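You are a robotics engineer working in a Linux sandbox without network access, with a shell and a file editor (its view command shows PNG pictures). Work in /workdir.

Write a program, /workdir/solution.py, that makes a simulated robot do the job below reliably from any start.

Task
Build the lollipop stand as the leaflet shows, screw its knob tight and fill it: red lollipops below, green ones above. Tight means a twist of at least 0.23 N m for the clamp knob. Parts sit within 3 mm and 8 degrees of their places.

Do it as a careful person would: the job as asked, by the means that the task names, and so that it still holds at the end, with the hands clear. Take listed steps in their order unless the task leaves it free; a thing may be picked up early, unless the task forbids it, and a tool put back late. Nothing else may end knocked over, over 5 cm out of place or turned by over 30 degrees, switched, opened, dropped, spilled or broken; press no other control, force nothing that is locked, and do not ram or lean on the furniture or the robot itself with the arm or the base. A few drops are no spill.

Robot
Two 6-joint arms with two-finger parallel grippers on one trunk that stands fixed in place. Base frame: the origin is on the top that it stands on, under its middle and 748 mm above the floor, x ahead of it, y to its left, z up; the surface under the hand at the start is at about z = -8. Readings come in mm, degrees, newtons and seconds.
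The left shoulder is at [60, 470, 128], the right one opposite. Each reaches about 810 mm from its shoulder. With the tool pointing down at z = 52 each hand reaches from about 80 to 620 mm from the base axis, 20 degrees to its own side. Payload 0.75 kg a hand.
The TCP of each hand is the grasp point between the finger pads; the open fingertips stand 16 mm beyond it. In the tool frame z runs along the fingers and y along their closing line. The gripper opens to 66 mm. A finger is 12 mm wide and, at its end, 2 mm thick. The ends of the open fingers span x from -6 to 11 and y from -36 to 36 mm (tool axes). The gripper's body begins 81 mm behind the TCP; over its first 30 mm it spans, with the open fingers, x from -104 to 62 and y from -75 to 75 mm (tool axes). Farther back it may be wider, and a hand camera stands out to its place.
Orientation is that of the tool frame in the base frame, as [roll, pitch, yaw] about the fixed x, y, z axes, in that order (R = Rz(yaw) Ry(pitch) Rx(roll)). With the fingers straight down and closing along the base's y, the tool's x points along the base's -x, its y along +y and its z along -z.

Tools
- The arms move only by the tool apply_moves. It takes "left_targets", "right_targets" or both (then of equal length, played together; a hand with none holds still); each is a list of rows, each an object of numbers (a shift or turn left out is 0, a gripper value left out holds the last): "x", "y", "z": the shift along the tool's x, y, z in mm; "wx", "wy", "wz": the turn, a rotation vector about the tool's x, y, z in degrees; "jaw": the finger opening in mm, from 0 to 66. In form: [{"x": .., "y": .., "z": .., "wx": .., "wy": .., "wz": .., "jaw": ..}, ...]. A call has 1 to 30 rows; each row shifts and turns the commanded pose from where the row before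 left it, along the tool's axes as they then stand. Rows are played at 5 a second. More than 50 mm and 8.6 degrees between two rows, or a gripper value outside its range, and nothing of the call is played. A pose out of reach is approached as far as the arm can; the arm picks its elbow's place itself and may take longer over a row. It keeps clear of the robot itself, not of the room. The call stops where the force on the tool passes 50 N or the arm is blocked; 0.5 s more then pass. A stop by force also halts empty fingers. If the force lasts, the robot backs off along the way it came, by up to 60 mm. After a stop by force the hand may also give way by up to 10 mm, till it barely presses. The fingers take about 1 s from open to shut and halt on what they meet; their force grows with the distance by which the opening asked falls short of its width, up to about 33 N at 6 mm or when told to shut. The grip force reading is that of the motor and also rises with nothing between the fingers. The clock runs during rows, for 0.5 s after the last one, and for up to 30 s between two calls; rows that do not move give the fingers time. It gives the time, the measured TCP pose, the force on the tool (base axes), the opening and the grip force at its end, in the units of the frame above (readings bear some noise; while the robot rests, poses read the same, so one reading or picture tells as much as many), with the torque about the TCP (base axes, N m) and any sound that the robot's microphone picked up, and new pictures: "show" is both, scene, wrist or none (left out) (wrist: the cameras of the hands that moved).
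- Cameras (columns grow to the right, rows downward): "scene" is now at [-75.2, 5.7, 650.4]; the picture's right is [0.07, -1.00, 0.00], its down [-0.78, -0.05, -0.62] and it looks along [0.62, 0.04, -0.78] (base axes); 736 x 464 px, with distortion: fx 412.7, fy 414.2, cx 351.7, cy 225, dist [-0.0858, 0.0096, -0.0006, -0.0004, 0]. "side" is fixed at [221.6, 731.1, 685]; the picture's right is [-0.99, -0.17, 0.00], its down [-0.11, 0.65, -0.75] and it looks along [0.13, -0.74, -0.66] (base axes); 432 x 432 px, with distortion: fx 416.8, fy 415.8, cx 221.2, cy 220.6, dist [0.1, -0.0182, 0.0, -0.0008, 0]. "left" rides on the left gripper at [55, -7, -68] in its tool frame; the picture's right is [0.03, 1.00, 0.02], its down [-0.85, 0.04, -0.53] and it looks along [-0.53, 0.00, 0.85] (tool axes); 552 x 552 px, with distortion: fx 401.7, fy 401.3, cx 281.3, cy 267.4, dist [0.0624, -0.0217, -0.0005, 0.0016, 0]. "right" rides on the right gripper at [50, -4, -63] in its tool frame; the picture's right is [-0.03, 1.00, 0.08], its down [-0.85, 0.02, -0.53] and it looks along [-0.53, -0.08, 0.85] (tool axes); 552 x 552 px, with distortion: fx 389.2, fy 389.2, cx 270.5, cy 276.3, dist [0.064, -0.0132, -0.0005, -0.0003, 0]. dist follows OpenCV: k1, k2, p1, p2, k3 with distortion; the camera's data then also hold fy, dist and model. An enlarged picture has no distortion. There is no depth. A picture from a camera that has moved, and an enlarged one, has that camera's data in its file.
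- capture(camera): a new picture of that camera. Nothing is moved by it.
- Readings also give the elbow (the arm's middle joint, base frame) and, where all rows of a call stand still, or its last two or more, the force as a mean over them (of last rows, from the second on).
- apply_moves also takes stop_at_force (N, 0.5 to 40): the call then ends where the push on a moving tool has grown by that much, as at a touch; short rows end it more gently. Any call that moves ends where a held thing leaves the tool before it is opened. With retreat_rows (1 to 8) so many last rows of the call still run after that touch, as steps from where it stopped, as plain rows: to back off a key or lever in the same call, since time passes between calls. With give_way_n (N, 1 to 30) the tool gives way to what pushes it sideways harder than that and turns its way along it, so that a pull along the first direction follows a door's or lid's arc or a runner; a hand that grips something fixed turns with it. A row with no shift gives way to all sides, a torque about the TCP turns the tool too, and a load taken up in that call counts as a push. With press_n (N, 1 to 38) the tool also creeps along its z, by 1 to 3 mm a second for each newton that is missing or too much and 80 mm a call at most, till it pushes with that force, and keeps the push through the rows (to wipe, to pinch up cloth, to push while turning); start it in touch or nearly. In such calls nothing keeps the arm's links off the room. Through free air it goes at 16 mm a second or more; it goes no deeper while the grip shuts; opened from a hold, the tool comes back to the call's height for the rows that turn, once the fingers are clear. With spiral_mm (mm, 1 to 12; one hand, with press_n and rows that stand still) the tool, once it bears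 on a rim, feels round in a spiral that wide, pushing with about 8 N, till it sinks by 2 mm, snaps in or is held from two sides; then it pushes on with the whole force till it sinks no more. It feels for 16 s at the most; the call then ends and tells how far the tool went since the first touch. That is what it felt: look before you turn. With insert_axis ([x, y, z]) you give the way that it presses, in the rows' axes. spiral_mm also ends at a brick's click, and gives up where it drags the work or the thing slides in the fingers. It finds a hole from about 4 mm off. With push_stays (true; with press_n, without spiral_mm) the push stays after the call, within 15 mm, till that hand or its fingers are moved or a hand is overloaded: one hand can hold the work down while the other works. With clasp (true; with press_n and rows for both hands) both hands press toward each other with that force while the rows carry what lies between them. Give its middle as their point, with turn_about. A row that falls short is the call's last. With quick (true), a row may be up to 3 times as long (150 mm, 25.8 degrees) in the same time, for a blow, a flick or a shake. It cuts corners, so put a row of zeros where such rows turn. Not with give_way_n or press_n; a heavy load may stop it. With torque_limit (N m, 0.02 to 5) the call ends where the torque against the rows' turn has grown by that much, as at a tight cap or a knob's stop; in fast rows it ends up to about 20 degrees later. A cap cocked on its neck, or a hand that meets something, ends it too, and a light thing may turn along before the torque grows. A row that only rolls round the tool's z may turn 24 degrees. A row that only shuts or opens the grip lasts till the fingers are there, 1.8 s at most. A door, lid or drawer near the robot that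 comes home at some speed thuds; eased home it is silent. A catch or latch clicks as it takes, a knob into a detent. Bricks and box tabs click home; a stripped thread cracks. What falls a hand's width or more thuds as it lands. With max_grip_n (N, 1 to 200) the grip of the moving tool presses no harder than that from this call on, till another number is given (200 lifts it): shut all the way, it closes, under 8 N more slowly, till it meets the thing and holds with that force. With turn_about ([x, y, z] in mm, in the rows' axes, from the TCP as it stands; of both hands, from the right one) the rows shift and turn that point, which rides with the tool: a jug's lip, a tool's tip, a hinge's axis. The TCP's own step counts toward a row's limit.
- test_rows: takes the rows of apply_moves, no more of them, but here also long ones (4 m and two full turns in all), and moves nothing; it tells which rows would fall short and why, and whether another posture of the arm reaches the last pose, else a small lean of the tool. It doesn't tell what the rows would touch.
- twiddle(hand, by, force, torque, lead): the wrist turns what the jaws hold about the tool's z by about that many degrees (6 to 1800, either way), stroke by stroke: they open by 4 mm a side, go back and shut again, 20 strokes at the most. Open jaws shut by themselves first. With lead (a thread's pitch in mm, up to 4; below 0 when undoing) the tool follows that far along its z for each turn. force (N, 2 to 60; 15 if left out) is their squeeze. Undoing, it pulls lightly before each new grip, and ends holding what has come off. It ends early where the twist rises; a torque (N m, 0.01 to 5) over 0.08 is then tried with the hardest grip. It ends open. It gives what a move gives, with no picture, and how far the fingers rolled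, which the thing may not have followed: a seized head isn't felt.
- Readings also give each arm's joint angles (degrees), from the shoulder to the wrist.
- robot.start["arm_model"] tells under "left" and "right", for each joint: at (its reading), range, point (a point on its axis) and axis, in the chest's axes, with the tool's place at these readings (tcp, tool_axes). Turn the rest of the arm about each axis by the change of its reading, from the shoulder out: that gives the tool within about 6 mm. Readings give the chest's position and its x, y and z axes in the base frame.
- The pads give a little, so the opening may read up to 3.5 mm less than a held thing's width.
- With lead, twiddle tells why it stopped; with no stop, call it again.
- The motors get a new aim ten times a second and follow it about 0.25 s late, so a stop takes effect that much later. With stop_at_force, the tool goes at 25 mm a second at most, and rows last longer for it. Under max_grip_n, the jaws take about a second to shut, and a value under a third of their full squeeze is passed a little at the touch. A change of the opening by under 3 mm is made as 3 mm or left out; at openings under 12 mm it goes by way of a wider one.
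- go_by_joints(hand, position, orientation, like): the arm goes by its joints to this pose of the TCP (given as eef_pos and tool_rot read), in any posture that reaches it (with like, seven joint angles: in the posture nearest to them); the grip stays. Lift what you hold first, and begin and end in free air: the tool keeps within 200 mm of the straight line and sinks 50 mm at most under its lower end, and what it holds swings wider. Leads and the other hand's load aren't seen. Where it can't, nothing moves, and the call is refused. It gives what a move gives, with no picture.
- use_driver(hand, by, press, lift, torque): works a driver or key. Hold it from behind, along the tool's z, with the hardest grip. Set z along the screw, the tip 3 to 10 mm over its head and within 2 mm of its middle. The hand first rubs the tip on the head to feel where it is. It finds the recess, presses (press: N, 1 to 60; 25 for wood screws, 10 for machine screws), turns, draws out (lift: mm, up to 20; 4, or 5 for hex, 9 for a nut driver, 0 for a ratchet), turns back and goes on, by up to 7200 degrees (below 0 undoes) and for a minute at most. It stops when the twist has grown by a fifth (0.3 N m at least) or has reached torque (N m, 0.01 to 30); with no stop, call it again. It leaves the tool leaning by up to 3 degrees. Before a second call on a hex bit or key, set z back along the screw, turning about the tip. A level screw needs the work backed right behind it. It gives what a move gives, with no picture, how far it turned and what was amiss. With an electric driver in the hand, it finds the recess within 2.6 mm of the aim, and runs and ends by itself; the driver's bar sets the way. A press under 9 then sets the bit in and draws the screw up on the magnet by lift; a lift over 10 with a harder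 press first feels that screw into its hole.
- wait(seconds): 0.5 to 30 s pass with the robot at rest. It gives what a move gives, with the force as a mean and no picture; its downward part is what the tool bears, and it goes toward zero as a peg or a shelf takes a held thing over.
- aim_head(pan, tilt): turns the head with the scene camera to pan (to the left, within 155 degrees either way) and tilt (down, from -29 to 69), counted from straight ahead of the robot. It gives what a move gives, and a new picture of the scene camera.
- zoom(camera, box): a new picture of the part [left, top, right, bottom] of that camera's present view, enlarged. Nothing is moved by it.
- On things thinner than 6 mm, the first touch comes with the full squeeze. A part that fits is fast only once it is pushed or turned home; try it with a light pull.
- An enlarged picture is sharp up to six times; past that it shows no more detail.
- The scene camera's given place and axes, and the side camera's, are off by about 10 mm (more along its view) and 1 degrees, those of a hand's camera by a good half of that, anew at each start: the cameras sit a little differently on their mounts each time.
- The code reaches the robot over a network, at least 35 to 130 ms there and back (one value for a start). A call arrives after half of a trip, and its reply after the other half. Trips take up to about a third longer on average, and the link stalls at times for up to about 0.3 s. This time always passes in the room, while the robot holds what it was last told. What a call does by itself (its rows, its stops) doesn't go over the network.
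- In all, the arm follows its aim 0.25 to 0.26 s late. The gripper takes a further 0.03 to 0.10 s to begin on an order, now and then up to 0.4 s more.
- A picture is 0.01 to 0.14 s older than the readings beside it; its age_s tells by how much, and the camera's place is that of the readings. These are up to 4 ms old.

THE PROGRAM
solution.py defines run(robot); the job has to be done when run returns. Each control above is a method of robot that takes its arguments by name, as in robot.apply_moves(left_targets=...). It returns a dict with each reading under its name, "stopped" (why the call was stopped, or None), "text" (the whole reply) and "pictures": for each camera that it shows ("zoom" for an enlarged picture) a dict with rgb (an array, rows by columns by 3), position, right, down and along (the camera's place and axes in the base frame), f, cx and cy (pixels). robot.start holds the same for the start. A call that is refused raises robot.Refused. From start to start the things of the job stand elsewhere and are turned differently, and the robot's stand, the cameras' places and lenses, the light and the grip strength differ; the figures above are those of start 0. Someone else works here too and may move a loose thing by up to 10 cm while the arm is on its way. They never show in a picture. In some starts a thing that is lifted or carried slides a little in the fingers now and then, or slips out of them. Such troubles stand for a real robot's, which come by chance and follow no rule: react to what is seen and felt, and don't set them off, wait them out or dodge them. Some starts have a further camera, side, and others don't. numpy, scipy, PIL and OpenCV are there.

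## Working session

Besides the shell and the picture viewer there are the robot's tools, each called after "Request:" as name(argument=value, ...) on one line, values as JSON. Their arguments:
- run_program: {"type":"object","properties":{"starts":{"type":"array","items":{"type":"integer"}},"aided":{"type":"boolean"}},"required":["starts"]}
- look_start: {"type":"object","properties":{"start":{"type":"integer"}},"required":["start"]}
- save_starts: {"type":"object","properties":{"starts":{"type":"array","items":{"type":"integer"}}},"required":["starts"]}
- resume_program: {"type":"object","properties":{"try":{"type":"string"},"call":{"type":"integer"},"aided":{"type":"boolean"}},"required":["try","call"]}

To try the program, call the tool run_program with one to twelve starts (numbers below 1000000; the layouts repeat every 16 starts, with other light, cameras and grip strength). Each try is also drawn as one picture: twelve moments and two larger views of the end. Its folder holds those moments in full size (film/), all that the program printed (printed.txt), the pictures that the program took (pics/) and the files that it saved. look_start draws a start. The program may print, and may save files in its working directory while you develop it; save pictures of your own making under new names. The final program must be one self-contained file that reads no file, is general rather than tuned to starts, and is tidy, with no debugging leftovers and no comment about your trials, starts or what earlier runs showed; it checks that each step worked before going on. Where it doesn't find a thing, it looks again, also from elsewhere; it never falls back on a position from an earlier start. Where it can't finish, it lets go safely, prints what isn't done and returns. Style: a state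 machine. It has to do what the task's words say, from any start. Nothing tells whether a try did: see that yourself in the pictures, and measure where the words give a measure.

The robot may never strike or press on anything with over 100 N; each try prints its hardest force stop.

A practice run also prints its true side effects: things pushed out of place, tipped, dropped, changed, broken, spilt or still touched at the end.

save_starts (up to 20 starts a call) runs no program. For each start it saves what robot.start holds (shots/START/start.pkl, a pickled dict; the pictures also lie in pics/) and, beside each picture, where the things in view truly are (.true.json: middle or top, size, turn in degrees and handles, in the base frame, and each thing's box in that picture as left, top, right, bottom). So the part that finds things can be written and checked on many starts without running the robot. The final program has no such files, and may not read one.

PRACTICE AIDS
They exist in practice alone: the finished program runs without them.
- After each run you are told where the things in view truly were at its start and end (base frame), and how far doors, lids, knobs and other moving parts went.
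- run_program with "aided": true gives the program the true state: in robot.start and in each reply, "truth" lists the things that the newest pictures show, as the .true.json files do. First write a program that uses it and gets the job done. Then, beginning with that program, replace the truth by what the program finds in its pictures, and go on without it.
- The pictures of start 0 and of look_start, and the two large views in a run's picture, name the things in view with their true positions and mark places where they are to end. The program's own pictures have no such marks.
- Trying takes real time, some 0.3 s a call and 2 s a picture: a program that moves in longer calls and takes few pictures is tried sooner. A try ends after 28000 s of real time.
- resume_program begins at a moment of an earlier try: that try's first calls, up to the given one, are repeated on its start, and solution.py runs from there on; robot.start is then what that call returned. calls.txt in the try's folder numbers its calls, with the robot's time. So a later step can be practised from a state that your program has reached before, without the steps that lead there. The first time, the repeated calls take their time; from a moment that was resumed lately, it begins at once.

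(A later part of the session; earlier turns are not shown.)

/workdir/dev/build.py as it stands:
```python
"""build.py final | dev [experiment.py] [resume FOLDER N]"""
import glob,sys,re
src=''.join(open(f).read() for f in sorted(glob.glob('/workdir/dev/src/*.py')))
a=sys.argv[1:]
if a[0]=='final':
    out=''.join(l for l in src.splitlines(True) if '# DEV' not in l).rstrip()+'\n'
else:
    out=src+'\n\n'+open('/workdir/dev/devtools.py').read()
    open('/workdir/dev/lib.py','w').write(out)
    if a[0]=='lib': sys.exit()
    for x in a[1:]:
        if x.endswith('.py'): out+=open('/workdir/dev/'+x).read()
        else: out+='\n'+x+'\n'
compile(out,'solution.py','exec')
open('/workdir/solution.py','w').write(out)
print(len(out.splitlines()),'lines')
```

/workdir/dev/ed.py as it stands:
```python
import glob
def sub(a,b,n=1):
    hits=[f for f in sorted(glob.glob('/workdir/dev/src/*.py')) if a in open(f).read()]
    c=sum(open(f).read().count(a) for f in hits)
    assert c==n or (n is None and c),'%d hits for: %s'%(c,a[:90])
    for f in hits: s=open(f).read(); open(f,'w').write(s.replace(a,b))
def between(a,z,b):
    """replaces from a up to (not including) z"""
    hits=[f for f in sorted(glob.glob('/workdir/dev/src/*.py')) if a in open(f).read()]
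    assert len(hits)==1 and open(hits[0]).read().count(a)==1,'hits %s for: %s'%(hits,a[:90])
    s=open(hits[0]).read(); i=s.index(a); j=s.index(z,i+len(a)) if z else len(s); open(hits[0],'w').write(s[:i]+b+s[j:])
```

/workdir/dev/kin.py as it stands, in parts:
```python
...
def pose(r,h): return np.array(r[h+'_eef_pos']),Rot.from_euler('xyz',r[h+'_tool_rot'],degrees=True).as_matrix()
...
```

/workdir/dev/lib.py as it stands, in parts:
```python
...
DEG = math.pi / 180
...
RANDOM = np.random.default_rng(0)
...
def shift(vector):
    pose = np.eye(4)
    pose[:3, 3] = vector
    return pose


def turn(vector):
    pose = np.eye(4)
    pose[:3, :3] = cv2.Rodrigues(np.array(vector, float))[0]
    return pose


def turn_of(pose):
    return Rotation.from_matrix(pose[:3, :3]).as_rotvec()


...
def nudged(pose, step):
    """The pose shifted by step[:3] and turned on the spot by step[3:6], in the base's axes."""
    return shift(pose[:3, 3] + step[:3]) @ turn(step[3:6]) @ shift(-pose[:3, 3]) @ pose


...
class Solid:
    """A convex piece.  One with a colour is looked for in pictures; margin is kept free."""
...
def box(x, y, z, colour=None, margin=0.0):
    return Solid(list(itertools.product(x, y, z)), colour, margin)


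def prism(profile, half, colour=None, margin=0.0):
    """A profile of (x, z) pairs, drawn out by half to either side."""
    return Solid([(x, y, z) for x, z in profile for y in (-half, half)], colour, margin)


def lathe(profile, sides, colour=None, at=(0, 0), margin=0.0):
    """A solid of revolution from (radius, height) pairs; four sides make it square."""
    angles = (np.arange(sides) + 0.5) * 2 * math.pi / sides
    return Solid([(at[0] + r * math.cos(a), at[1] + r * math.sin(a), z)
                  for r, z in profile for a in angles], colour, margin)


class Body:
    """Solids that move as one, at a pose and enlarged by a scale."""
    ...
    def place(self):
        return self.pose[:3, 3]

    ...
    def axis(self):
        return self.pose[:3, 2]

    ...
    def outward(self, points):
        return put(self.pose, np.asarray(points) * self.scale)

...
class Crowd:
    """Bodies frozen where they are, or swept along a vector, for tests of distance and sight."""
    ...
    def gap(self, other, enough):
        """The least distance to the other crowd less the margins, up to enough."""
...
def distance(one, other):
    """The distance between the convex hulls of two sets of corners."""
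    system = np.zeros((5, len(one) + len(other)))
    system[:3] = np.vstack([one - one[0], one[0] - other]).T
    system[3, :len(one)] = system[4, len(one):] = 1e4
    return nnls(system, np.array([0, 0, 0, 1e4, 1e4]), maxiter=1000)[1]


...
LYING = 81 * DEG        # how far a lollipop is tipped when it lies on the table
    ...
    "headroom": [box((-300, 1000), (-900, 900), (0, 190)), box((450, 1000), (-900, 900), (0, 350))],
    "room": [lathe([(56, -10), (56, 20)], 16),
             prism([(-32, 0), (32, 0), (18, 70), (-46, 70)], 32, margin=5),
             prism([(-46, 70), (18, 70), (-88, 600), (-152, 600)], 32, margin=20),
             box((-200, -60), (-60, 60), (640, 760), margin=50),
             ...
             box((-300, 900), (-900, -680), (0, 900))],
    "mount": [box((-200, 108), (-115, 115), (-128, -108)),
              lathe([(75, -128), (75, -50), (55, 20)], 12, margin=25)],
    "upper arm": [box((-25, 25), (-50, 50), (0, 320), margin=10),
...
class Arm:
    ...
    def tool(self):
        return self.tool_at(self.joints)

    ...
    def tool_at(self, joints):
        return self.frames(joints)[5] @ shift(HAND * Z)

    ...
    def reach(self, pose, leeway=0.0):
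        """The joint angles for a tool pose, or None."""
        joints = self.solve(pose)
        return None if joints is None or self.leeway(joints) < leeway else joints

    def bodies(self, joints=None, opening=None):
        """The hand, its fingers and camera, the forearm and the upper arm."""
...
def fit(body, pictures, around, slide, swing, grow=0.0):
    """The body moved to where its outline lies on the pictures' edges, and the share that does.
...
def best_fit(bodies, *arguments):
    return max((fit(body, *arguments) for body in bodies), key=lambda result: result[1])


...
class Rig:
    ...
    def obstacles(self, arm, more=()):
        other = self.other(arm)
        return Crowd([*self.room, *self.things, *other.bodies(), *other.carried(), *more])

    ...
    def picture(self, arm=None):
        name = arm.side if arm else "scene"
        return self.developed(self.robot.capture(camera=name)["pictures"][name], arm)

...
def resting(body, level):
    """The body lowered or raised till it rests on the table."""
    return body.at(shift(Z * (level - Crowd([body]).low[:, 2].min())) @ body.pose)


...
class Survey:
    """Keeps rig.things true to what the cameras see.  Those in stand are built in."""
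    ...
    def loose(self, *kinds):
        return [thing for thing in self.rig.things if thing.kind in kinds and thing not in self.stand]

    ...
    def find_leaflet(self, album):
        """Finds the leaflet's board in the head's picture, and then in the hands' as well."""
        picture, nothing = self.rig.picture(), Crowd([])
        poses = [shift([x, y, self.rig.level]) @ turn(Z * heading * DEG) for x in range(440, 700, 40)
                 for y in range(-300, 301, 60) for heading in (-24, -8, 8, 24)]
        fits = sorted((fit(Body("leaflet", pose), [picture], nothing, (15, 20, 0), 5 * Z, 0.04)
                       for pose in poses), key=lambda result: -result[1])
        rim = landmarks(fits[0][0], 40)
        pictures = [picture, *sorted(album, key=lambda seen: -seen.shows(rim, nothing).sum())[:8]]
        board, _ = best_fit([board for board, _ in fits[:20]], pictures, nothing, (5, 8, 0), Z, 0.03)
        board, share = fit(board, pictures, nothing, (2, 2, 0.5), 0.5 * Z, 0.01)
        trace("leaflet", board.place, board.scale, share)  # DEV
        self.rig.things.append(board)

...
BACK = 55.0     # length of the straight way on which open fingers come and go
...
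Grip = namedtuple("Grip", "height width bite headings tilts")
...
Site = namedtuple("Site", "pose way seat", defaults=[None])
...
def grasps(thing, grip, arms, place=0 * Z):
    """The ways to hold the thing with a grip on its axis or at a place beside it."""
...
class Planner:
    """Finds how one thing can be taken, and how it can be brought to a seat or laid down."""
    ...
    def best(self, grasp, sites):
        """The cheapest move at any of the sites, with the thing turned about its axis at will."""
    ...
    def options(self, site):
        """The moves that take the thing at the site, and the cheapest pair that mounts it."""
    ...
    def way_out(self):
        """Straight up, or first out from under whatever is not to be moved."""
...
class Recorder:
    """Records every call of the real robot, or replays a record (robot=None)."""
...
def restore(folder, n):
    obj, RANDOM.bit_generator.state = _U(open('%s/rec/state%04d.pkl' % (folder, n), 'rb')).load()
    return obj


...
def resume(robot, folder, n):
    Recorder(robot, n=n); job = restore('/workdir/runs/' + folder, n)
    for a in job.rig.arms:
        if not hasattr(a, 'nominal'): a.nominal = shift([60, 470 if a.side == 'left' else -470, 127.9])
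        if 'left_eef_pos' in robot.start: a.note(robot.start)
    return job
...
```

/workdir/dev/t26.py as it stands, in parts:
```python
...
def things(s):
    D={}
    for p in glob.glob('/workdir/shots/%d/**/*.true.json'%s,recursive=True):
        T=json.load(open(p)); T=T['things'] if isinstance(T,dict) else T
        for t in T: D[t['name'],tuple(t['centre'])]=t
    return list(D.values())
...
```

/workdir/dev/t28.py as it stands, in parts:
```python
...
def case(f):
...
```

View /workdir/dev/m.png

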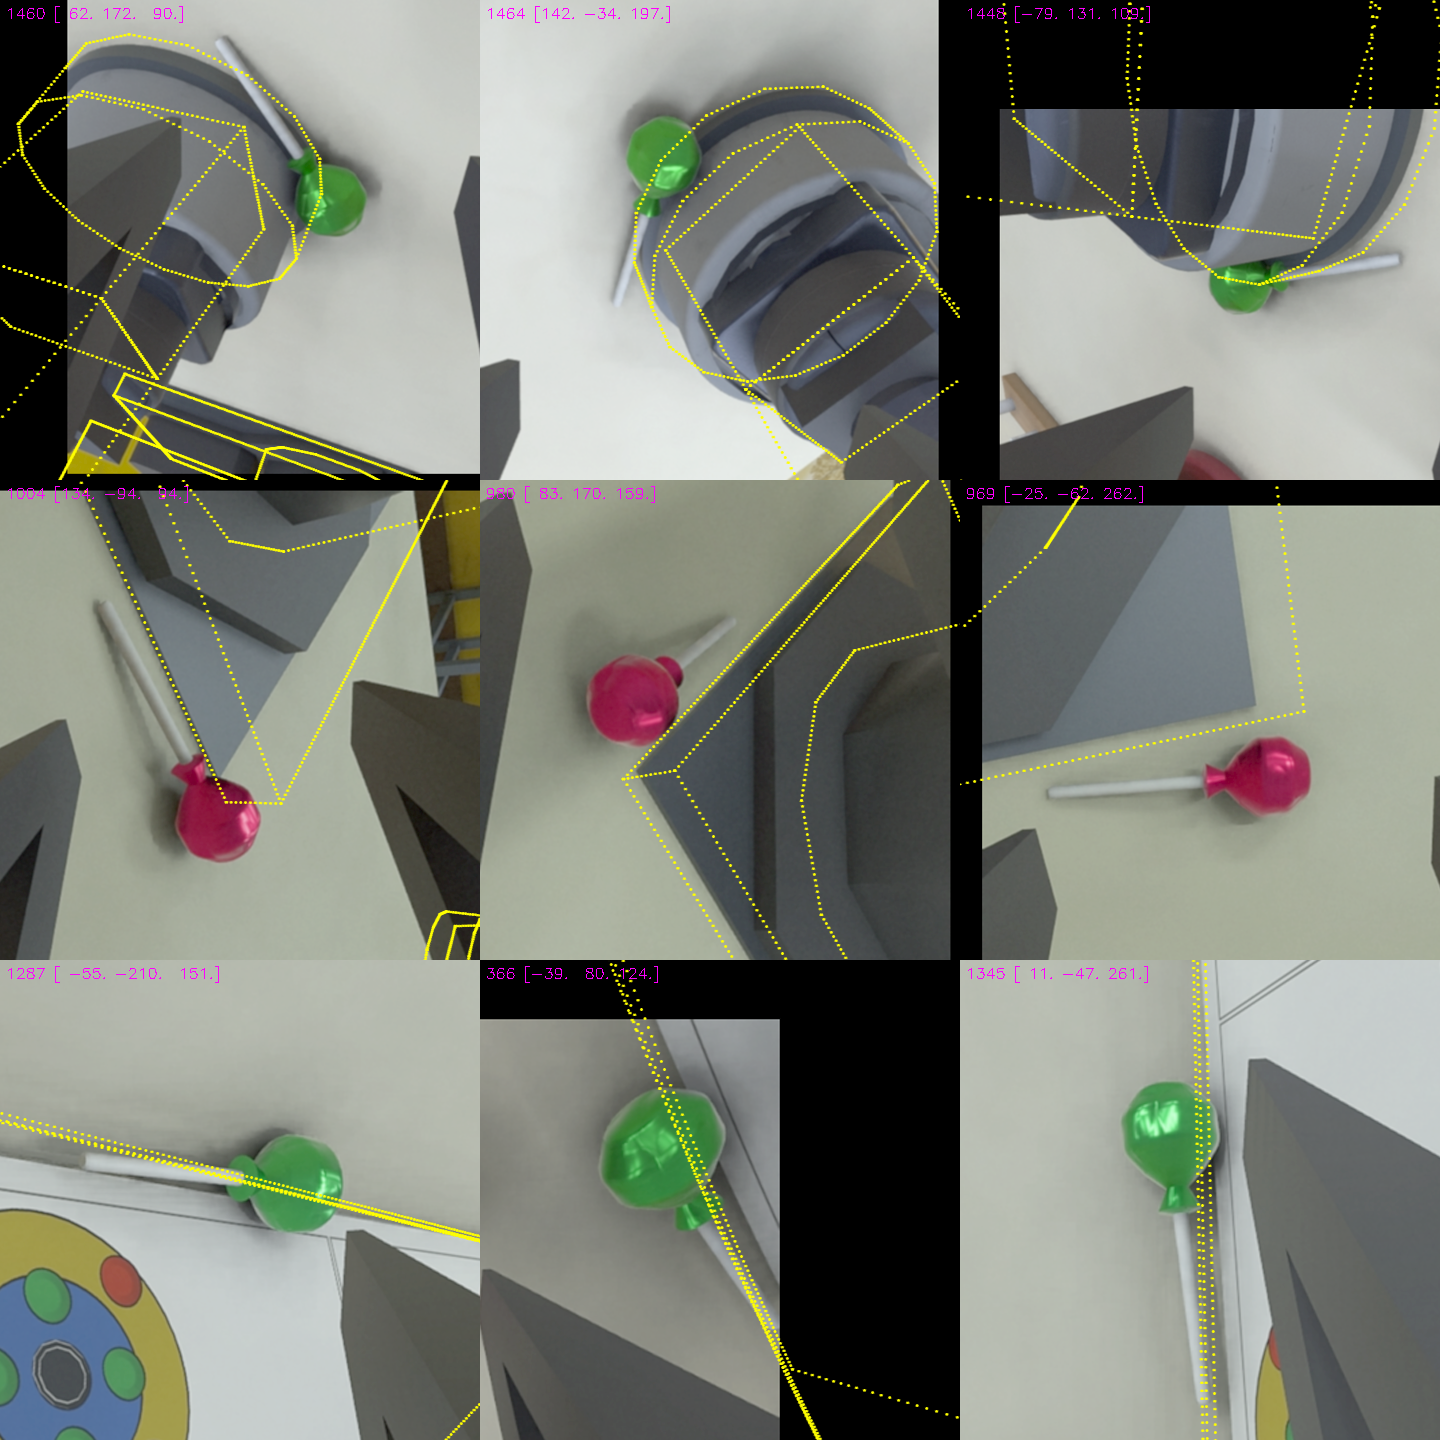

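```bash
cd /workdir/dev && cat > e.py <<'EOF'
from ed import *
sub("""[lathe([(56, -10), (56, 20)], 16),
             prism([(-32, 0), (32, 0), (18, 70), (-46, 70)], 32, margin=5),
""","""[lathe([(51, -20), (51, 0)], 20), lathe([(46, 0), (46, 40), (38, 56)], 20),
             prism([(-32, 0), (32, 0), (18, 70), (-46, 70)], 32, margin=5),
""")
sub("""[box((-200, 108), (-115, 115), (-128, -108)),
""","""[box((-200, 105), (-105, 105), (-148, -128)),
              Solid([(x, y * side, z) for x, y in ((-200, 102), (56, 102), (102, 56))
                     for side in (-1, 1) for z in (-128, -118)]),
""")
EOF
python3 e.py; python3 build.py lib; python3 t37.py 025_start115,25,0,50,100 025_start105,150,-410,30,110  025_start115,140,-430,50,130
```

```text
-8.514693652142247
-3.3731914212246954
-8.514693652142247
```

View /workdir/dev/m.png

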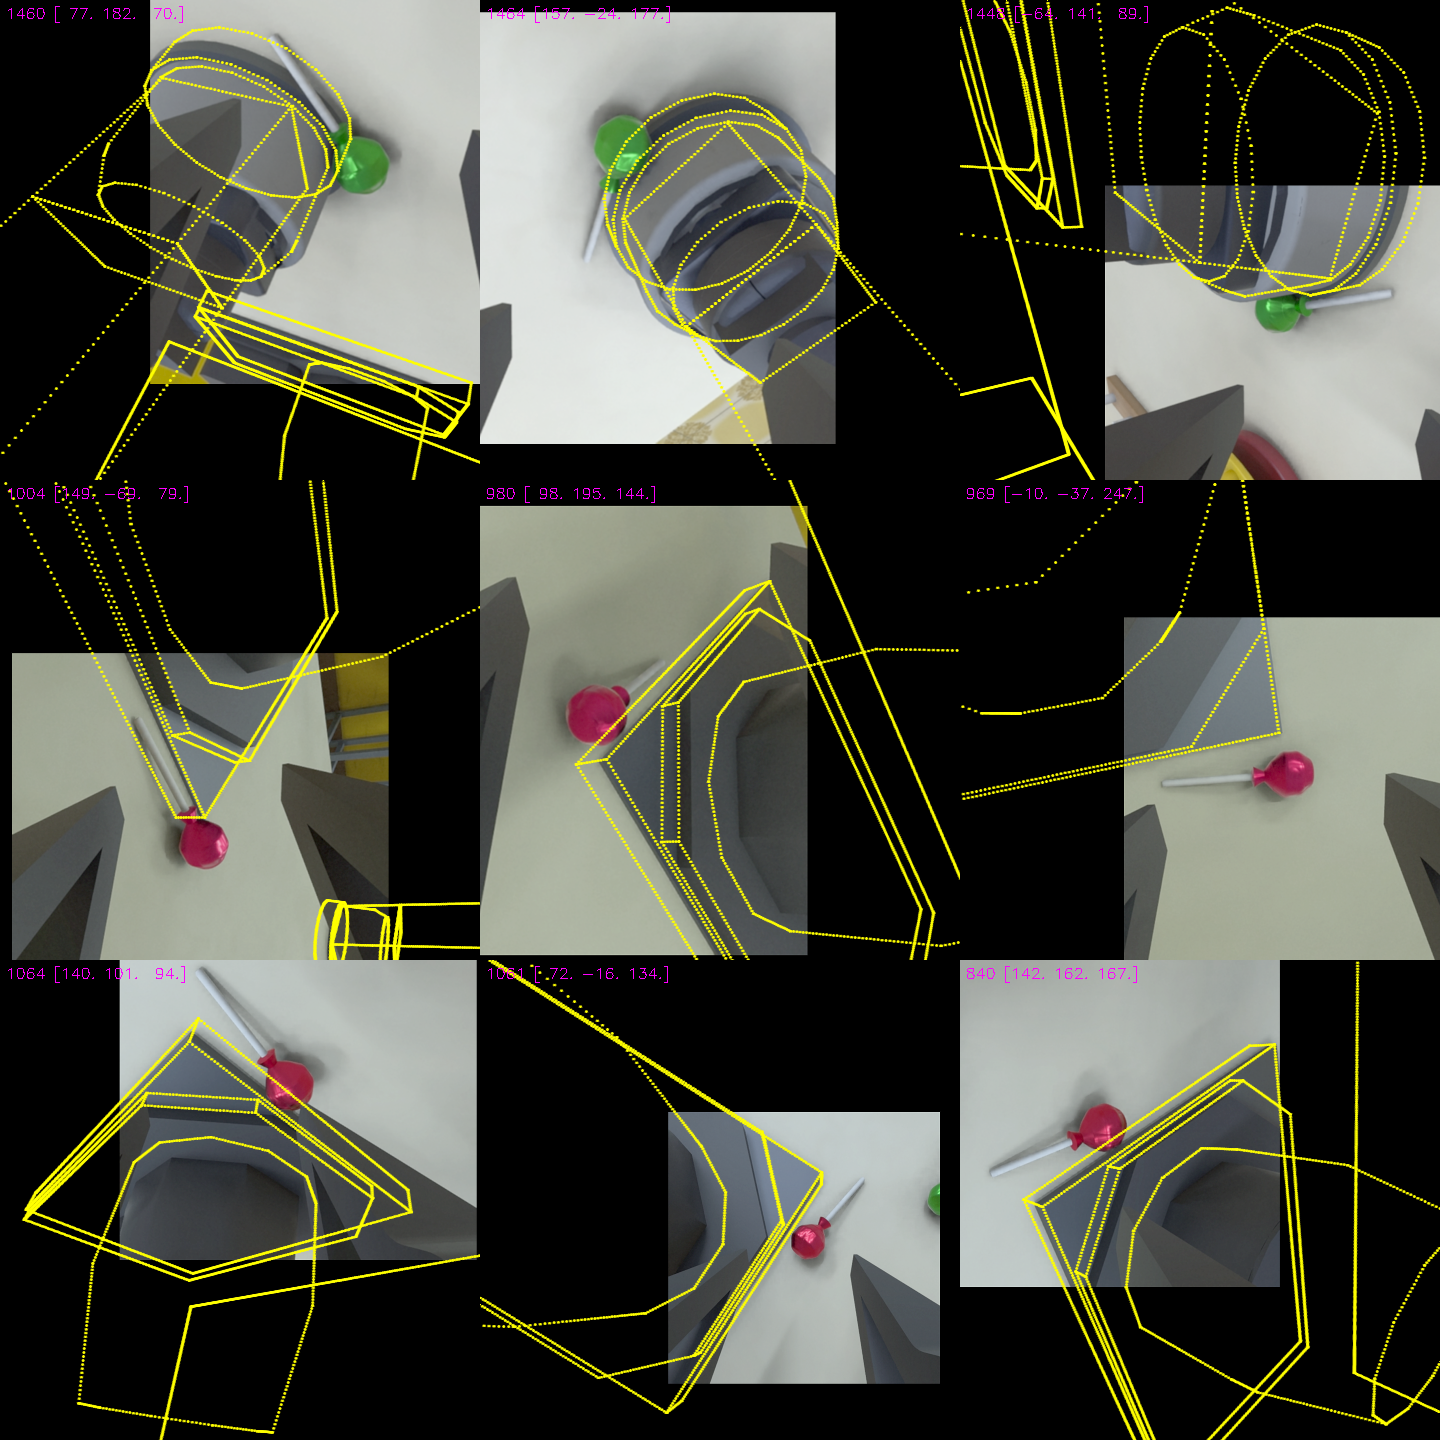

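```bash
cd /workdir/dev && cat > t38.py <<'EOF'
"""why no grasp: t38 FOLDER,N"""
import sys,lib,time
from lib import *
def pairs(A,B,enough):
    out=[]
    for i,(b,s) in enumerate(A.pieces):
        for j,(c,t) in enumerate(B.pieces):
            if norm(np.maximum(np.maximum(A.low[i]-B.high[j],B.low[j]-A.high[i]),0))-s.margin-t.margin<enough:
                d=distance(A.corners[i],B.corners[j])-s.margin-t.margin
                if d<enough: out.append('%s%d/%s%d'%(b.kind.split()[-1],b.solids.index(s),c.kind,c.solids.index(t)))
    return sorted(set(out))
for spec in sys.argv[1:]:
    folder,n=spec.split(','); f='/workdir/runs/'+folder; n=int(n)
    R=lib.Recorder(None,f,n); job=lib.restore(f,n); rig=job.rig; th=job.thing
    P=Planner(rig,th,job.seats); site=Site(th.pose,P.way_out()); print(folder,th.kind,th.place,th.axis,site.way)
    t=time.time(); takes=P.options(site)[0]; print('takes',len(takes),[(round(float(t.cost),2),round(float(t.grasp.width)),t.tool[:3,2]) for t in takes[:4]],'%.1f s'%(time.time()-t))
    C=Counter()
    for g in P.grasps:
        for spin in range(0,360,15):
            arm=g.arm; tool=th.pose@turn(Z*spin*DEG)@inv(g.hold)
            if tool[2,2]>0: continue
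            q=arm.reach(tool,2*DEG)
            if q is None: continue
            w='stick' if g.width<5 else 'head'
            hand=Crowd(arm.bodies(q,g.width+9)[:4],-BACK*tool[:3,2])
            why=pairs(hand,Crowd([th,rig.table]),0.2)+pairs(hand,P.obstacles[arm],0.2)
            if arm.reach(tool@shift(-BACK*Z),2*DEG) is None: why.append('reach back')
            if any(arm.reach(shift(s)@tool,2*DEG) is None for s in site.way): why.append('reach up')
            why+=pairs(Crowd(arm.bodies(q,g.width)[:4]),Crowd(arm.bodies(q)[5:]),0.2)
            C[(w,*why)]+=1
    for k,v in sorted(C.items(),key=lambda kv:(len(kv[0]),-kv[1]))[:9]: print('   ',v,*k)
EOF
python3 t38.py 025_start14,1259 025_start115,1171 025_start115,840 025_start105,947
```

```text
025_start14 green [550.24 -97.65   3.71] [-0.24  0.97  0.  ] [array([-12.99,   7.5 ,   1.  ]), array([-12.99,   7.5 ,  50.  ])]
takes 0 [] 0.4 s
    18 stick finger0/leaflet0
    14 head finger0/table0 finger0/leaflet0
    4 head finger0/leaflet0 finger0/leaflet2
    2 stick finger0/leaflet0 hand0/leaflet0
    2 stick finger0/leaflet0 finger0/leaflet2
    1 stick hand0/table0 finger0/leaflet0
    46 head finger0/table0 finger0/leaflet0 finger0/leaflet2
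    3 head finger0/table0 finger0/leaflet0 hand2/red0
    2 head finger0/table0 hand0/table0 finger0/leaflet0
025_start115 green [65.47  8.06  8.13] [ 0.56 -0.8   0.2 ] [array([ 0.,  0., 50.])]
takes 0 [] 1.6 s
    8 head hand2/room3
    1 head finger0/table0
    1 stick hand0/room3
    4 head camera0/room3 finger0/room0
    2 head finger0/table0 hand2/room3
    2 head camera0/large tier0 hand0/red0
    1 head camera0/room2 camera0/room3
    1 head finger0/room0 finger0/room1
    1 head finger0/room0 hand2/large tier0
025_start115 red [ 185.47 -416.07    3.62] [-0.11 -0.98  0.14] [array([ 0.,  0., 50.])]
takes 3 [(0.17, 3, array([-0.06, -0.48, -0.88])), (0.36, 3, array([-0.06, -0.48, -0.88])), (1.37, 24, array([-0.34, -0.35, -0.87]))] 0.9 s
    2 stick
    1 head
    58 head finger0/table0
    26 stick finger0/table0
    5 stick hand0/mount2
    2 head hand2/mount2
    2 head camera0/green0
    1 head camera0/mount2
    21 head finger0/table0 hand0/mount2
025_start105 red [ 186.25 -364.16    8.81] [0.12 0.98 0.15] [array([ 0.,  0., 50.])]
takes 8 [(0.0, 24, array([-0.42, -0.46, -0.78])), (0.05, 24, array([-0.26, -0.57, -0.78])), (0.56, 24, array([-0.07, -0.62, -0.78])), (0.76, 24, array([ 0.3 , -0.54, -0.78]))] 0.2 s
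    26 head
    1 stick
    195 head finger0/table0
    17 head hand0/mount2
    17 stick finger0/table0
    8 head hand2/table0
    3 head camera0/table0
    3 head camera0/mount2
    3 stick hand0/mount2
```

```bash
cd /workdir/dev && cat > t39.py <<'EOF'
"""dense sampling of grasps: t39 FOLDER,N[,dx]"""
import sys,lib,time
from lib import *
for spec in sys.argv[1:]:
    folder,n,*dx=spec.split(','); f='/workdir/runs/'+folder; n=int(n)
    R=lib.Recorder(None,f,n); job=lib.restore(f,n); rig=job.rig; th=job.thing
    if dx: L=job.survey.loose('leaflet')[0]; print(L.place,L.scale,turn_of(L.pose)/DEG); L.pose=L.pose@shift(float(dx[0])*X)
    P=Planner(rig,th,job.seats); site=Site(th.pose,P.way_out()); print(folder,th.kind,th.place,th.axis,site.way)
    for name,mk in (('head',lambda:Grip(0,24,RANDOM.uniform(9,12),[RANDOM.uniform(-50,50)],[RANDOM.uniform(-70,110)])),('stick',lambda:Grip(RANDOM.uniform(-62,-27),3.4,RANDOM.uniform(11.5,13),[RANDOM.uniform(-10,10)],[RANDOM.uniform(-60,50)]))):
        t=time.time(); T=[]
        for _ in range(100):
            G=mk()
            for g in grasps(th,G,rig.arms):
                if m:=P.best(g,[site._replace(pose=site.pose@turn(Z*RANDOM.uniform(0,1)))]): T.append((m,G))
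        T.sort(key=lambda m:m[0].cost); print(name,len(T),'%.1f s'%(time.time()-t))
        for m,G in T[:4]: print('    %.2f'%m.cost,m.grasp.arm.side,m.tool[:3,2],np.r_[G.height,G.bite,G.headings,G.tilts])
EOF
python3 t39.py 025_start14,1259,0 025_start14,1259,4 025_start115,1171
```

```text
[551.82 -64.1   -8.9 ] 1.0400109179497676 [0.   0.   8.34]
025_start14 green [550.24 -97.65   3.71] [-0.24  0.97  0.  ] [array([-12.99,   7.5 ,   1.  ]), array([-12.99,   7.5 ,  50.  ])]
head 0 0.7 s
stick 0 0.9 s
[551.82 -64.1   -8.9 ] 1.0400109179497676 [0.   0.   8.34]
025_start14 green [550.24 -97.65   3.71] [-0.24  0.97  0.  ] [array([ 0.,  0., 50.])]
head 0 0.7 s
stick 8 0.9 s
    1.47 right [ 0.69  0.12 -0.72] [-33.93  11.78  -6.31  -6.06]
    1.61 right [ 0.69 -0.05 -0.72] [-35.16  12.22   8.21   3.75]
    1.69 right [ 0.62  0.18 -0.76] [-40.19  12.81  -6.81 -10.6 ]
    1.72 right [ 0.76  0.1  -0.65] [-54.65  12.86   1.62  -3.81]
025_start115 green [65.47  8.06  8.13] [ 0.56 -0.8   0.2 ] [array([ 0.,  0., 50.])]
head 0 2.8 s
stick 1 2.3 s
    1.92 left [-0.33 -0.63 -0.7 ] [-32.95  12.81   1.76 -19.54]
```

```bash
cd /workdir/dev && cat t31.py; cat src/60_calibration.py
```

```text
from t28 import *
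import time
for f in sorted(glob.glob('/workdir/runs/%s_start*'%sys.argv[1])):
    rig,head,album,true=case(f); rig.things=[]; rig.picture=lambda:head; t=time.time(); Survey(rig).find_leaflet(album); b=rig.things[0]
    print(f[-11:],b.place-true.place,round(turn_of(b.pose@inv(true.pose))[2]/DEG,1),round(b.scale/true.scale,3),round(time.time()-t))
# ------------------------------------------------------------------------- calibration

Sighting = namedtuple("Sighting", "shot colour bearing")


class Calibration:
    """Finds the errors of the joints and of the cameras' places, and the table's height.

    The lollipops' heads are the landmarks.  The unknowns are, for each arm, its joints' errors,
    its camera's pose and its shoulder's pose (2 x 18), then the head camera's pose (6), the
    landmarks' common height (1), and each landmark's place (3)."""

    def __init__(self, rig):
        self.rig, self.colours, self.marks = rig, [], []
        self.shots, self.sightings, self.album = [(None, None)], [], []

    def find_marks(self):
        rig, height = self.rig, self.rig.level + HEAD
        picture = rig.picture()
        for colour in ("red", "green"):
            for rough in find_heads(picture, colour, height, 0.3):
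                place = picture.on_level(rough, height)
                near = [bearing for bearing in find_heads(rig.close_up(place, 60), colour, height)
                        if angle(bearing, rough) < 0.5 * DEG]
                if near and all(norm(place - mark) > HEAD for mark in self.marks):
                    self.sightings.append(Sighting(0, colour, near[0]))
                    self.colours.append(colour)
                    self.marks.append(picture.on_level(near[0], height))
        if len(self.marks) < 3:
            raise Setback("too few lollipops in sight to calibrate on")

    def tour(self, arm, count=14):
        """Takes pictures of the landmarks from well above the table."""
        marks, stops = np.array(self.marks), []
        for mark in itertools.islice(itertools.cycle(marks), 6 * count):
            group = marks[np.argsort(norm(marks - mark, axis=1))[:3]]
            rating, joints = self.rig.viewpoint(arm, group, (280, 460), (35, 88), count=3)
            if rating > 0.4 and len(stops) < count:
                stops.append(joints)
            if len(stops) == count:
                break
        while stops:
            nearest = np.argmin([abs(joints - arm.joints).max() for joints in stops])
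            self.rig.travel(arm, stops.pop(nearest))
            picture = self.rig.picture(arm)
            self.album.append(picture)
            self.sightings += [Sighting(len(self.shots), colour, bearing)
                               for colour in ("red", "green")
                               for bearing in find_heads(picture, colour, marks[0, 2], 0.3)]
            self.shots.append((arm, arm.read))
        self.rig.travel(arm, PARKED)

    def misses(self, unknowns):
        """For each sighting and each landmark, the angle between them along the picture's axes."""
        cameras = [nudged(self.rig.head.pose, unknowns[36:42])]
        for arm, read in self.shots[1:]:
            joints, camera, shoulder = unknowns[:36].reshape(2, 3, 6)[self.rig.arms.index(arm)]
            cameras.append(nudged(arm.shoulder, shoulder) @ inv(arm.shoulder)
                           @ arm.tool_at(read + joints) @ nudged(arm.camera, camera))
        marks = self.marks + unknowns[43:].reshape(-1, 3) + unknowns[42] * Z
        bearings = np.array([unit(put(inv(camera), marks)) for camera in cameras])
        shots, _, seen = map(np.array, zip(*self.sightings))
        return (bearings[shots] - seen[:, None])[..., :2]

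    def slopes(self, unknowns, spread):
        misses = self.misses(unknowns)
        return misses, np.stack([(self.misses(unknowns + step) - misses) * 1000
                                 for step in np.diag(spread / 1000)], -1)

    def solve(self):
        of_arm = np.repeat([3 * DEG, 3 * DEG, 5, 0.5 * DEG, 4, 0.3 * DEG], 3)
        spread = np.r_[of_arm, of_arm, [10] * 3, [DEG] * 3, 6, [20, 20, 4] * len(self.marks)]
        unlike = np.array([[seen.colour != colour for colour in self.colours]
                           for seen in self.sightings])
        owners = [np.array([self.shots[seen.shot][0] is arm for seen in self.sightings])
                  for arm in self.rig.arms]
        misses, slopes = self.slopes(0 * spread, spread)
        best, fewest = None, math.inf
        for _ in range(4):
            unknowns = 0 * spread
            for own, joints in zip(owners, (slice(0, 6), slice(18, 24))):
                unknowns[joints] = spread[joints] * rough_errors(
                    misses[own], slopes[own][..., joints], unlike[own])
            unknowns, errors = self.refine(unknowns, spread.copy(), unlike)
            strays = max((errors[own] > 0.3 * DEG).mean() if own.sum() > 15 else 1
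                         for own in owners)
            if strays < fewest:
                best, fewest = unknowns, strays
            trace("calibration", len(self.marks), [o.sum() for o in owners], strays, np.median(errors) / DEG)  # DEV
            if strays < 0.25:
                break
        if fewest > 0.5:
            raise Setback("the hands' pictures do not agree with the head's")
        for arm, (joints, camera, shoulder) in zip(self.rig.arms, best[:36].reshape(2, 3, 6)):
            arm.error = joints
            arm.camera, arm.shoulder = nudged(arm.camera, camera), nudged(arm.shoulder, shoulder)
            arm.command = None
            trace(arm.side, joints / DEG, camera[:3], camera[3:] / DEG, shoulder[:3])  # DEV
        self.rig.head.pose = nudged(self.rig.head.pose, best[36:42])
        self.rig.table.pose = shift((self.rig.level + best[42]) * Z)
        trace("head", best[36:39], best[39:42] / DEG, "level", self.rig.level, best[45::3])  # DEV

    def refine(self, unknowns, spread, unlike):
        """Gauss-Newton with each sighting tied to its nearest landmark, ever more strictly."""
        every = np.arange(len(self.sightings))
        trust = np.array([3 if seen.shot == 0 else 1 for seen in self.sightings])
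        for number, tolerance in enumerate(np.r_[np.geomspace(2, 0.15, 9), [0.12] * 4] * DEG):
            if number == 9:
                # Heads at the commonest height lie on the table, the others on something.
                heights = unknowns[45::3] + unknowns[42]
                crowding = np.exp(-(heights[:, None] - heights) ** 2 / 8).sum(1) - heights / 100
                unknowns[42] = heights[crowding.argmax()]
                unknowns[45::3] = heights - unknowns[42]
                spread[45::3] = np.where(abs(unknowns[45::3]) < 3, 0.4, 15)
            misses, slopes = self.slopes(unknowns, spread)
            nearest = (norm(misses, axis=2) + unlike).argmin(1)
            misses, slopes = misses[every, nearest], slopes[every, nearest]
            errors = norm(misses, axis=1)
            weights = trust / (1 + (errors / (2 * tolerance)) ** 2) / (0.6 * tolerance)
            system = (slopes * weights[:, None, None]).reshape(-1, len(spread))
            pull = system.T @ (misses * weights[:, None]).ravel() + unknowns / spread
            stiffness = system.T @ system + np.eye(len(spread))
            unknowns = unknowns - spread * np.linalg.solve(stiffness, pull)
        return unknowns, errors


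def rough_errors(misses, slopes, unlike):
    """The joint errors, in units of their spread, that bring most sightings near a landmark."""
    def score(steps, blur):
        errors = norm(misses[..., None] + slopes @ steps.T, axis=2) + unlike[..., None]
        return np.exp(-(errors.min(1) / ((2 + 2 * blur) * DEG)) ** 2).sum(0)
    return best_step(score, np.ones(6), count=600)
```

```bash
cd /workdir/dev && cat t28.py | head -30; export OMP_NUM_THREADS=1; python3 t31.py 025
```

```text
"""caches for each run: head picture, album, level, true leaflet"""
import sys,lib,glob,re,json
from lib import *
from t23 import things
def case(f):
    s=int(f.split('start')[1]); n=int(re.search(r'\[(\d+) [^\n]*STATE look',open(f+'/trace.txt').read())[1])
    R=lib.Recorder(None,f,n); job=lib.restore(f,n); rig=job.rig; album=[]; T=[]
    for a in rig.arms: a.nominal=shift([60, 470 if a.side == 'left' else -470, 127.9])
    for m in range(n+1):
        nm,k,r=lib.load_call(f,m)
        if isinstance(r,str): continue
        t=r.get('truth') or []; T+=t['things'] if isinstance(t,dict) else t
        if 'left_eef_pos' in r:
            for a in rig.arms: a.note(r)
        if nm=='capture':
            a={'left':rig.arms[0],'right':rig.arms[1]}.get(k['camera']); p=rig.developed(r['pictures'][k['camera']],a)
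            if a: album.append(p)
            else: head=p
    T=[t for t in T+things(s) if t['name']=='leaflet']
    return rig,head,album,truth_bodies(T[:1],1)[0] if T else None
if __name__=='__main__':
  rows=[]
  for f in sorted(glob.glob('/workdir/runs/018_start*'))+['/workdir/runs/011_start12','/workdir/runs/011_start4']:
    rig,head,album,true=case(f); found=rig.things[0]; found.scale/=1.04; no=Crowd([])
    o=[]
    for b in (true,found):
        for P in ([head],album):
            r,sh=fit(b,P,no,(2,2,0),0.5*Z,0.005); o+=[(r.place-b.place)[:2].round(),round(sh,2)]
    print(f[-11:],*o)
    if f.endswith(('t1','t2','t7')):
[107] leaflet [556.71  32.59  -7.04] 0.94 0.70
/025_start1 [-2.19 -6.39 -0.04] -0.1 1.006 3
[110] leaflet [569.01 -78.12  -3.02] 1.02 0.71
25_start105 [-0.11 -1.12 -1.02] 0.3 1.007 3
[109] leaflet [503.96  47.01  -8.18] 0.95 0.56
25_start115 [ 1.19 -3.61 -2.18] -0.7 1.004 3
[108] leaflet [566.82  96.44  -6.33] 1.05 0.74
025_start12 [-3.   -5.86  0.67] 0.0 1.004 3
[109] leaflet [518.81  67.42  -4.89] 0.95 0.77
25_start138 [-6.34 -0.79 -1.89] 0.3 1.001 3
[110] leaflet [555.88 -68.32  -8.75] 1.05 0.67
025_start14 [-3.65 -6.98 -0.75] -0.3 1.002 3
[109] leaflet [ 538.46 -115.19   -2.43] 0.95 0.66
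/025_start2 [-0.26  0.82  0.57] 0.2 1.006 3
[111] leaflet [574.97 -41.57  -5.37] 1.08 0.71
/025_start8 [0.6  4.43 0.63] 0.4 1.002 3
```

```bash
cd /workdir/dev && grep -h "\] leaflet" ../runs/025_*/trace.txt | cut -d']' -f2-; cat > e.py <<'EOF'
from ed import *
sub("""        board, share = fit(board, pictures, nothing, (2, 2, 0.5), 0.5 * Z, 0.01)
""","""        for doubt in (5, 3, 2, 1):
            board, share = best_fit([board] * 4, pictures, nothing, (2 * doubt, 2 * doubt, 0.3),
                                    0.5 * doubt * Z, 0.006 * doubt)
""")
EOF
python3 e.py; python3 build.py lib; cat > t31.py <<'EOF'
from t28 import *
import time
lib.trace=lambda *a:0
for f in sorted(glob.glob('/workdir/runs/%s_start*'%sys.argv[1])):
    rig,head,album,true=case(f); rig.picture=lambda:head; t=time.time(); o=[]
    for _ in range(5):
        rig.things=[]; Survey(rig).find_leaflet(album); b=rig.things[0]; o.append(np.r_[(b.place-true.place)[:2],turn_of(b.pose@inv(true.pose))[2]/DEG].round(1))
    print(f[-9:],*o,round((time.time()-t)/5))
EOF
export OMP_NUM_THREADS=1; python3 t31.py 025 > a.txt & python3 t31.py 018 > b.txt; wait; cat a.txt b.txt
```

```text
 leaflet [556.44  33.08  -7.26] 0.95 0.24
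 leaflet [571.87 -82.48  -3.35] 1.03 0.33
 leaflet [504.22  46.41  -8.49] 0.95 0.19
 leaflet [572.52 103.03  -6.32] 1.05 0.19
 leaflet [531.56  60.83  -4.68] 0.94 0.32
 leaflet [551.82 -64.1   -8.9 ] 1.04 0.23
 leaflet [ 538.7  -119.71   -2.33] 0.91 0.23
 leaflet [572.91 -63.47  -5.35] 0.99 0.27
25_start1 [-2.3 -6.4 -0.1] [-2.3 -6.3 -0.1] [-2.4 -6.4 -0.1] [-2.4 -6.4 -0.1] [-2.4 -6.4 -0.1] 4
_start105 [-0.3 -1.1  0.3] [-0.2 -1.1  0.3] [-0.2 -1.1  0.3] [-0.2 -1.1  0.3] [-0.2 -1.1  0.3] 4
_start115 [ 1.  -3.7 -0.7] [ 1.  -3.7 -0.7] [ 1.1 -3.7 -0.7] [ 1.  -3.7 -0.7] [ 1.  -3.7 -0.7] 4
5_start12 [-2.9 -5.9  0. ] [-3.  -5.9  0. ] [-3.  -5.9  0. ] [-2.9 -5.9  0. ] [-3.  -5.8  0. ] 4
_start138 [-6.3 -0.7  0.3] [-6.3 -0.7  0.3] [-6.2 -0.7  0.3] [-6.2 -0.7  0.3] [-6.3 -0.8  0.3] 4
5_start14 [-3.7 -7.  -0.3] [-3.8 -7.  -0.3] [-3.7 -7.  -0.4] [-3.7 -7.  -0.4] [-3.7 -7.  -0.4] 4
25_start2 [-0.2  0.8  0.2] [-0.2  0.8  0.2] [-0.2  0.8  0.2] [-0.2  0.7  0.2] [-0.2  0.8  0.2] 4
25_start8 [0.5 4.5 0.4] [0.6 4.4 0.4] [0.5 4.4 0.4] [0.6 4.4 0.4] [0.6 4.4 0.4] 3
18_start0 [ 1.8 -4.5 -0.8] [ 1.8 -4.6 -0.8] [ 1.8 -4.5 -0.8] [ 1.8 -4.5 -0.8] [ 1.8 -4.5 -0.8] 4
18_start1 [-2.4 -5.6 -0.1] [-2.4 -5.6 -0.1] [-2.4 -5.6 -0.1] [-2.4 -5.6 -0.1] [-2.4 -5.6 -0.1] 4
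8_start11 [-1.  -6.6 -0.9] [-1.1 -6.6 -0.9] [-1.  -6.6 -0.9] [-1.  -6.6 -0.9] [-1.  -6.6 -0.9] 4
18_start2 [-1.3  1.7  0.2] [-1.3  1.8  0.2] [-1.3  1.7  0.2] [-1.3  1.7  0.2] [-1.3  1.7  0.2] 4
18_start3 [ 5.6 -5.4 -0.6] [ 5.6 -5.4 -0.6] [ 5.6 -5.4 -0.6] [ 5.6 -5.4 -0.6] [ 5.6 -5.4 -0.6] 4
18_start5 [-1.8  6.   0.5] [-1.8  6.   0.5] [-1.8  6.   0.5] [-1.8  6.   0.5] [-1.8  6.   0.5] 3
18_start6 [-2.6 -4.7 -0.5] [-2.6 -4.7 -0.5] [-2.7 -4.6 -0.5] [-2.7 -4.7 -0.5] [-2.7 -4.6 -0.5] 3
18_start7 [-6.7  1.9 -0. ] [-6.7  1.9 -0. ] [-6.6  1.9 -0. ] [-6.7  1.9 -0. ] [-6.7  1.9 -0. ] 4
18_start8 [-0.1  5.1  0.4] [-0.1  5.1  0.4] [-0.1  5.1  0.4] [-0.1  5.1  0.4] [-0.1  5.1  0.4] 3
18_start9 [-0.8 -3.7  0.2] [-0.8 -3.7  0.2] [-0.8 -3.8  0.2] [-0.8 -3.8  0.2] [-0.8 -3.8  0.2] 3
```

```bash
cd /workdir/dev && cat > e.py <<'EOF'
from ed import *
sub("""        for doubt in (5, 3, 2, 1):
            board, share = best_fit([board] * 4, pictures, nothing, (2 * doubt, 2 * doubt, 0.3),
                                    0.5 * doubt * Z, 0.006 * doubt)
""","""        for doubt in (4, 2, 1):
            board, share = fit(board, pictures, nothing, (2 * doubt, 2 * doubt, 0.3),
                               0.5 * doubt * Z, 0.006 * doubt)
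""")
sub("""        self.rig.head.pose = nudged(self.rig.head.pose, best[36:42])
""","""        for picture, (arm, read) in zip(self.album, self.shots[1:]):
            picture.pose = arm.tool_at(read + arm.error) @ arm.camera
            picture.screens = Crowd(arm.bodies(read + arm.error)[:2])
        self.rig.head.pose = nudged(self.rig.head.pose, best[36:42])
""")
EOF
python3 e.py; python3 build.py lib; cat > t40.py <<'EOF'
"""Monte Carlo: lollipops lying against the pole's base / the plates / the leaflet: is there a take?"""
import sys,lib,time
from lib import *
lib.trace=lambda *a:0
f='/workdir/runs/025_start115'; n=1171
R=lib.Recorder(None,f,n); job=lib.restore(f,n); rig=job.rig; sv=job.survey; rng=np.random.default_rng(1)
stand=list(sv.stand); board=sv.loose('leaflet')[0]
def sample(wall,c,r):
    W=Crowd([wall])
    while 1:
        b=resting(Body('green',shift(np.r_[c+rng.uniform(-1,1,2)*r,0])@turn(Z*rng.uniform(0,6.3))@turn(Y*LYING)),rig.level)
        if 0.01<Crowd([b]).gap(W,20)<3 and b.outward(-29*Z)[0]>30: return b
def dense(P,site,th,N=60):
    for _ in range(N):
        for G in (Grip(0,24,RANDOM.uniform(9,12),[RANDOM.uniform(-50,50)],[RANDOM.uniform(-70,110)]),Grip(RANDOM.uniform(-62,-27),3.4,RANDOM.uniform(11.5,13),[RANDOM.uniform(-10,10)],[RANDOM.uniform(-60,50)])):
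            for g in grasps(th,G,rig.arms):
                if m:=P.best(g,[site._replace(pose=site.pose@turn(Z*RANDOM.uniform(0,1)))]): yield m
what=sys.argv[1]
for i in range(14):
    th=sample(*{'pole':(rig.room[1],np.array([50,0]),70),'plate':(rig.room[3],np.array([150,-400]),90),'leaflet':(board,board.place[:2]-(20,0),np.array([30,200]))}[what])
    o=[]
    for st in (stand,stand[:1]):
        rig.things=st+[board,th]; P=Planner(rig,th); site=Site(th.pose,P.way_out()); T=P.options(site)[0]
        o.append('std %2d %.2f'%(len(T),min([t.cost for t in T]+[9])))
        if not T or min(t.cost for t in T)>1: T=list(dense(P,site,th)); o[-1]+=' dense %d %.2f'%(len(T),min([t.cost for t in T]+[9]))
    print(th.place[:2].round(),th.axis[:2],*o,sep=' | ')
EOF
export OMP_NUM_THREADS=1; python3 t40.py pole > a.txt & (python3 t40.py plate; python3 t40.py leaflet) > b.txt; wait; cat a.txt; echo; cat b.txt
```

```text
[86. 14.] | [ 0.87 -0.48] | std  0 9.00 dense 0 9.00 | std  7 0.00
[51. 40.] | [-0.28  0.95] | std  0 9.00 dense 1 0.95 | std  0 9.00 dense 3 1.21
[46. 42.] | [-0.61 -0.78] | std  2 0.21 | std  3 0.21
[ 29. -58.] | [-0.57 -0.8 ] | std  0 9.00 dense 1 1.63 | std  0 9.00 dense 0 9.00
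[ 32. -54.] | [-0.97 -0.16] | std  0 9.00 dense 1 2.12 | std  0 9.00 dense 0 9.00
[113.  -2.] | [0.93 0.33] | std  0 9.00 dense 0 9.00 | std 13 0.00
[97. 34.] | [ 0.97 -0.16] | std  0 9.00 dense 0 9.00 | std 24 0.00
[58. 25.] | [-0.42  0.89] | std  0 9.00 dense 0 9.00 | std  0 9.00 dense 0 9.00
[34. 53.] | [-0.5   0.85] | std  0 9.00 dense 1 1.94 | std  0 9.00 dense 1 0.38
[ 68. -21.] | [ 0.38 -0.91] | std  8 0.43 | std  9 0.00
[43. 46.] | [-0.11 -0.98] | std  1 0.65 | std  1 0.65
[91. -5.] | [ 0.76 -0.63] | std  3 0.52 | std 21 0.00
[61. 21.] | [-0.84  0.52] | std  0 9.00 dense 0 9.00 | std  3 0.21
[57. 26.] | [ 0.24 -0.96] | std  0 9.00 dense 0 9.00 | std  0 9.00 dense 1 1.78

[ 200. -380.] | [ 0.86 -0.48] | std 19 0.00 | std 19 0.00
[ 176. -440.] | [-0.23 -0.96] | std  1 0.39 | std  1 0.39
[ 101. -351.] | [-0.26 -0.95] | std  4 0.21 | std  4 0.21
[ 231. -402.] | [0.93 0.33] | std 31 0.00 | std 31 0.00
[ 233. -392.] | [ 0.97 -0.18] | std 36 0.00 | std 36 0.00
[ 104. -330.] | [0.87 0.46] | std 10 0.00 | std 10 0.00
[ 179. -479.] | [-0.99 -0.03] | std  1 0.21 | std  1 0.21
[  89. -333.] | [-0.89  0.44] | std  7 0.00 | std  7 0.00
[ 178. -464.] | [0.15 0.98] | std  0 9.00 dense 0 9.00 | std  0 9.00 dense 0 9.00
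[ 176. -430.] | [-0.8  -0.57] | std  2 0.21 | std  2 0.21
[ 179. -480.] | [-0.85 -0.5 ] | std  1 0.21 | std  1 0.21
[ 237. -415.] | [ 0.99 -0.02] | std 30 0.00 | std 30 0.00
[ 137. -351.] | [ 0.99 -0.01] | std  0 9.00 dense 4 0.50 | std  0 9.00 dense 0 9.00
[  73. -352.] | [ 0.95 -0.26] | std  0 9.00 dense 0 9.00 | std  0 9.00 dense 0 9.00
[474. 162.] | [-0.33  0.93] | std 16 0.27 | std 16 0.27
[463. 174.] | [-0.39 -0.91] | std 31 0.00 | std 33 0.00
[497. -43.] | [0.66 0.74] | std  5 0.19 | std  5 0.19
[ 500. -127.] | [0.49 0.86] | std  6 0.01 | std  6 0.01
[ 499. -103.] | [ 0.35 -0.92] | std  2 0.43 | std  2 0.43
[492.  46.] | [0.96 0.23] | std  9 0.19 | std 12 0.10
[488.  76.] | [0.67 0.73] | std  8 0.25 | std 10 0.25
[490.  47.] | [0.96 0.23] | std 10 0.19 | std 14 0.10
[500. -90.] | [0.3  0.94] | std  3 0.43 | std  3 0.43
[485. 163.] | [0.99 0.01] | std  9 0.01 | std  9 0.01
[481. 216.] | [0.89 0.43] | std 11 0.01 | std 11 0.01
[ 500. -110.] | [ 0.94 -0.31] | std  8 0.01 | std  8 0.01
[461. 140.] | [-0.54  0.83] | std 35 0.00 | std 35 0.00
[487. 110.] | [0.74 0.65] | std  9 0.01 | std  9 0.01
```

```bash
cd /workdir/dev && python3 - <<'EOF'
from t23 import things,S
import numpy as np
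print(len(S))
for s in S:
    L=[t for t in things(s) if t['name'] in('red lollipop','green lollipop')]
    o=[]
    if len(L)!=8: o.append('n=%d'%len(L))
    for t in L:
        x,y,z=t['centre']
        if np.hypot(x,y)<110: o.append('pole %s'%[x,y])
        if x<205 and abs(y)>325: o.append('plate %s'%[x,y])
        if x<40 or x>640 or abs(y)>520: o.append('far %s'%[x,y])
    for t in things(s):
        if t['name'] in('spacer sleeve','clamp knob','small tier','large tier'):
            x,y,z=t['centre']
            if np.hypot(x,y)<130 or (x<205 and abs(y)>325) or t['tilt']>3 or x>560 or x<50: o.append('%s %s %s'%(t['name'],[x,y],t['tilt']))
    if o: print(s,s%16,*o)
EOF
cat oor.py | head -30
```

```text
74
2 2 plate [178.0, -349.0]
3 3 plate [201.0, -387.0]
5 5 far [4.0, 217.0]
8 8 plate [196.0, -335.0]
9 9 plate [195.0, -393.0]
103 7 pole [92.0, -41.0]
104 8 plate [188.0, -329.0]
105 9 plate [185.0, -392.0]
115 3 pole [47.0, 32.0] plate [192.0, -386.0]
119 7 pole [86.0, -43.0]
120 8 plate [202.0, -338.0]
131 3 plate [179.0, -388.0]
136 8 far [365.0, -521.0]
137 9 plate [184.0, -397.0]
138 10 pole [47.0, -40.0]
146 2 plate [199.0, -355.0]
152 8 plate [199.0, -336.0]
153 9 plate [186.0, -393.0]
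154 10 pole [46.0, -31.0]
"""oor.py RUN: count 'out of reach' replies"""
import pickle,sys,glob,os
for f in sorted(glob.glob('/workdir/runs/%s*'%sys.argv[1])):
    out=[]
    for p in sorted(glob.glob(f+'/rec/[0-9]*.pkl')):
        if os.path.getsize(p)>60000: continue
        nm,k,r=pickle.load(open(p,'rb'))
        if isinstance(r,dict):
            for key in r:
                if 'reach' in key: out.append((int(p[-8:-4]),str(r[key])[:110]))
    print(os.path.basename(f),len(out),[o[0] for o in out][:30]); 
    for o in out[:2]: print('    ',o)
```

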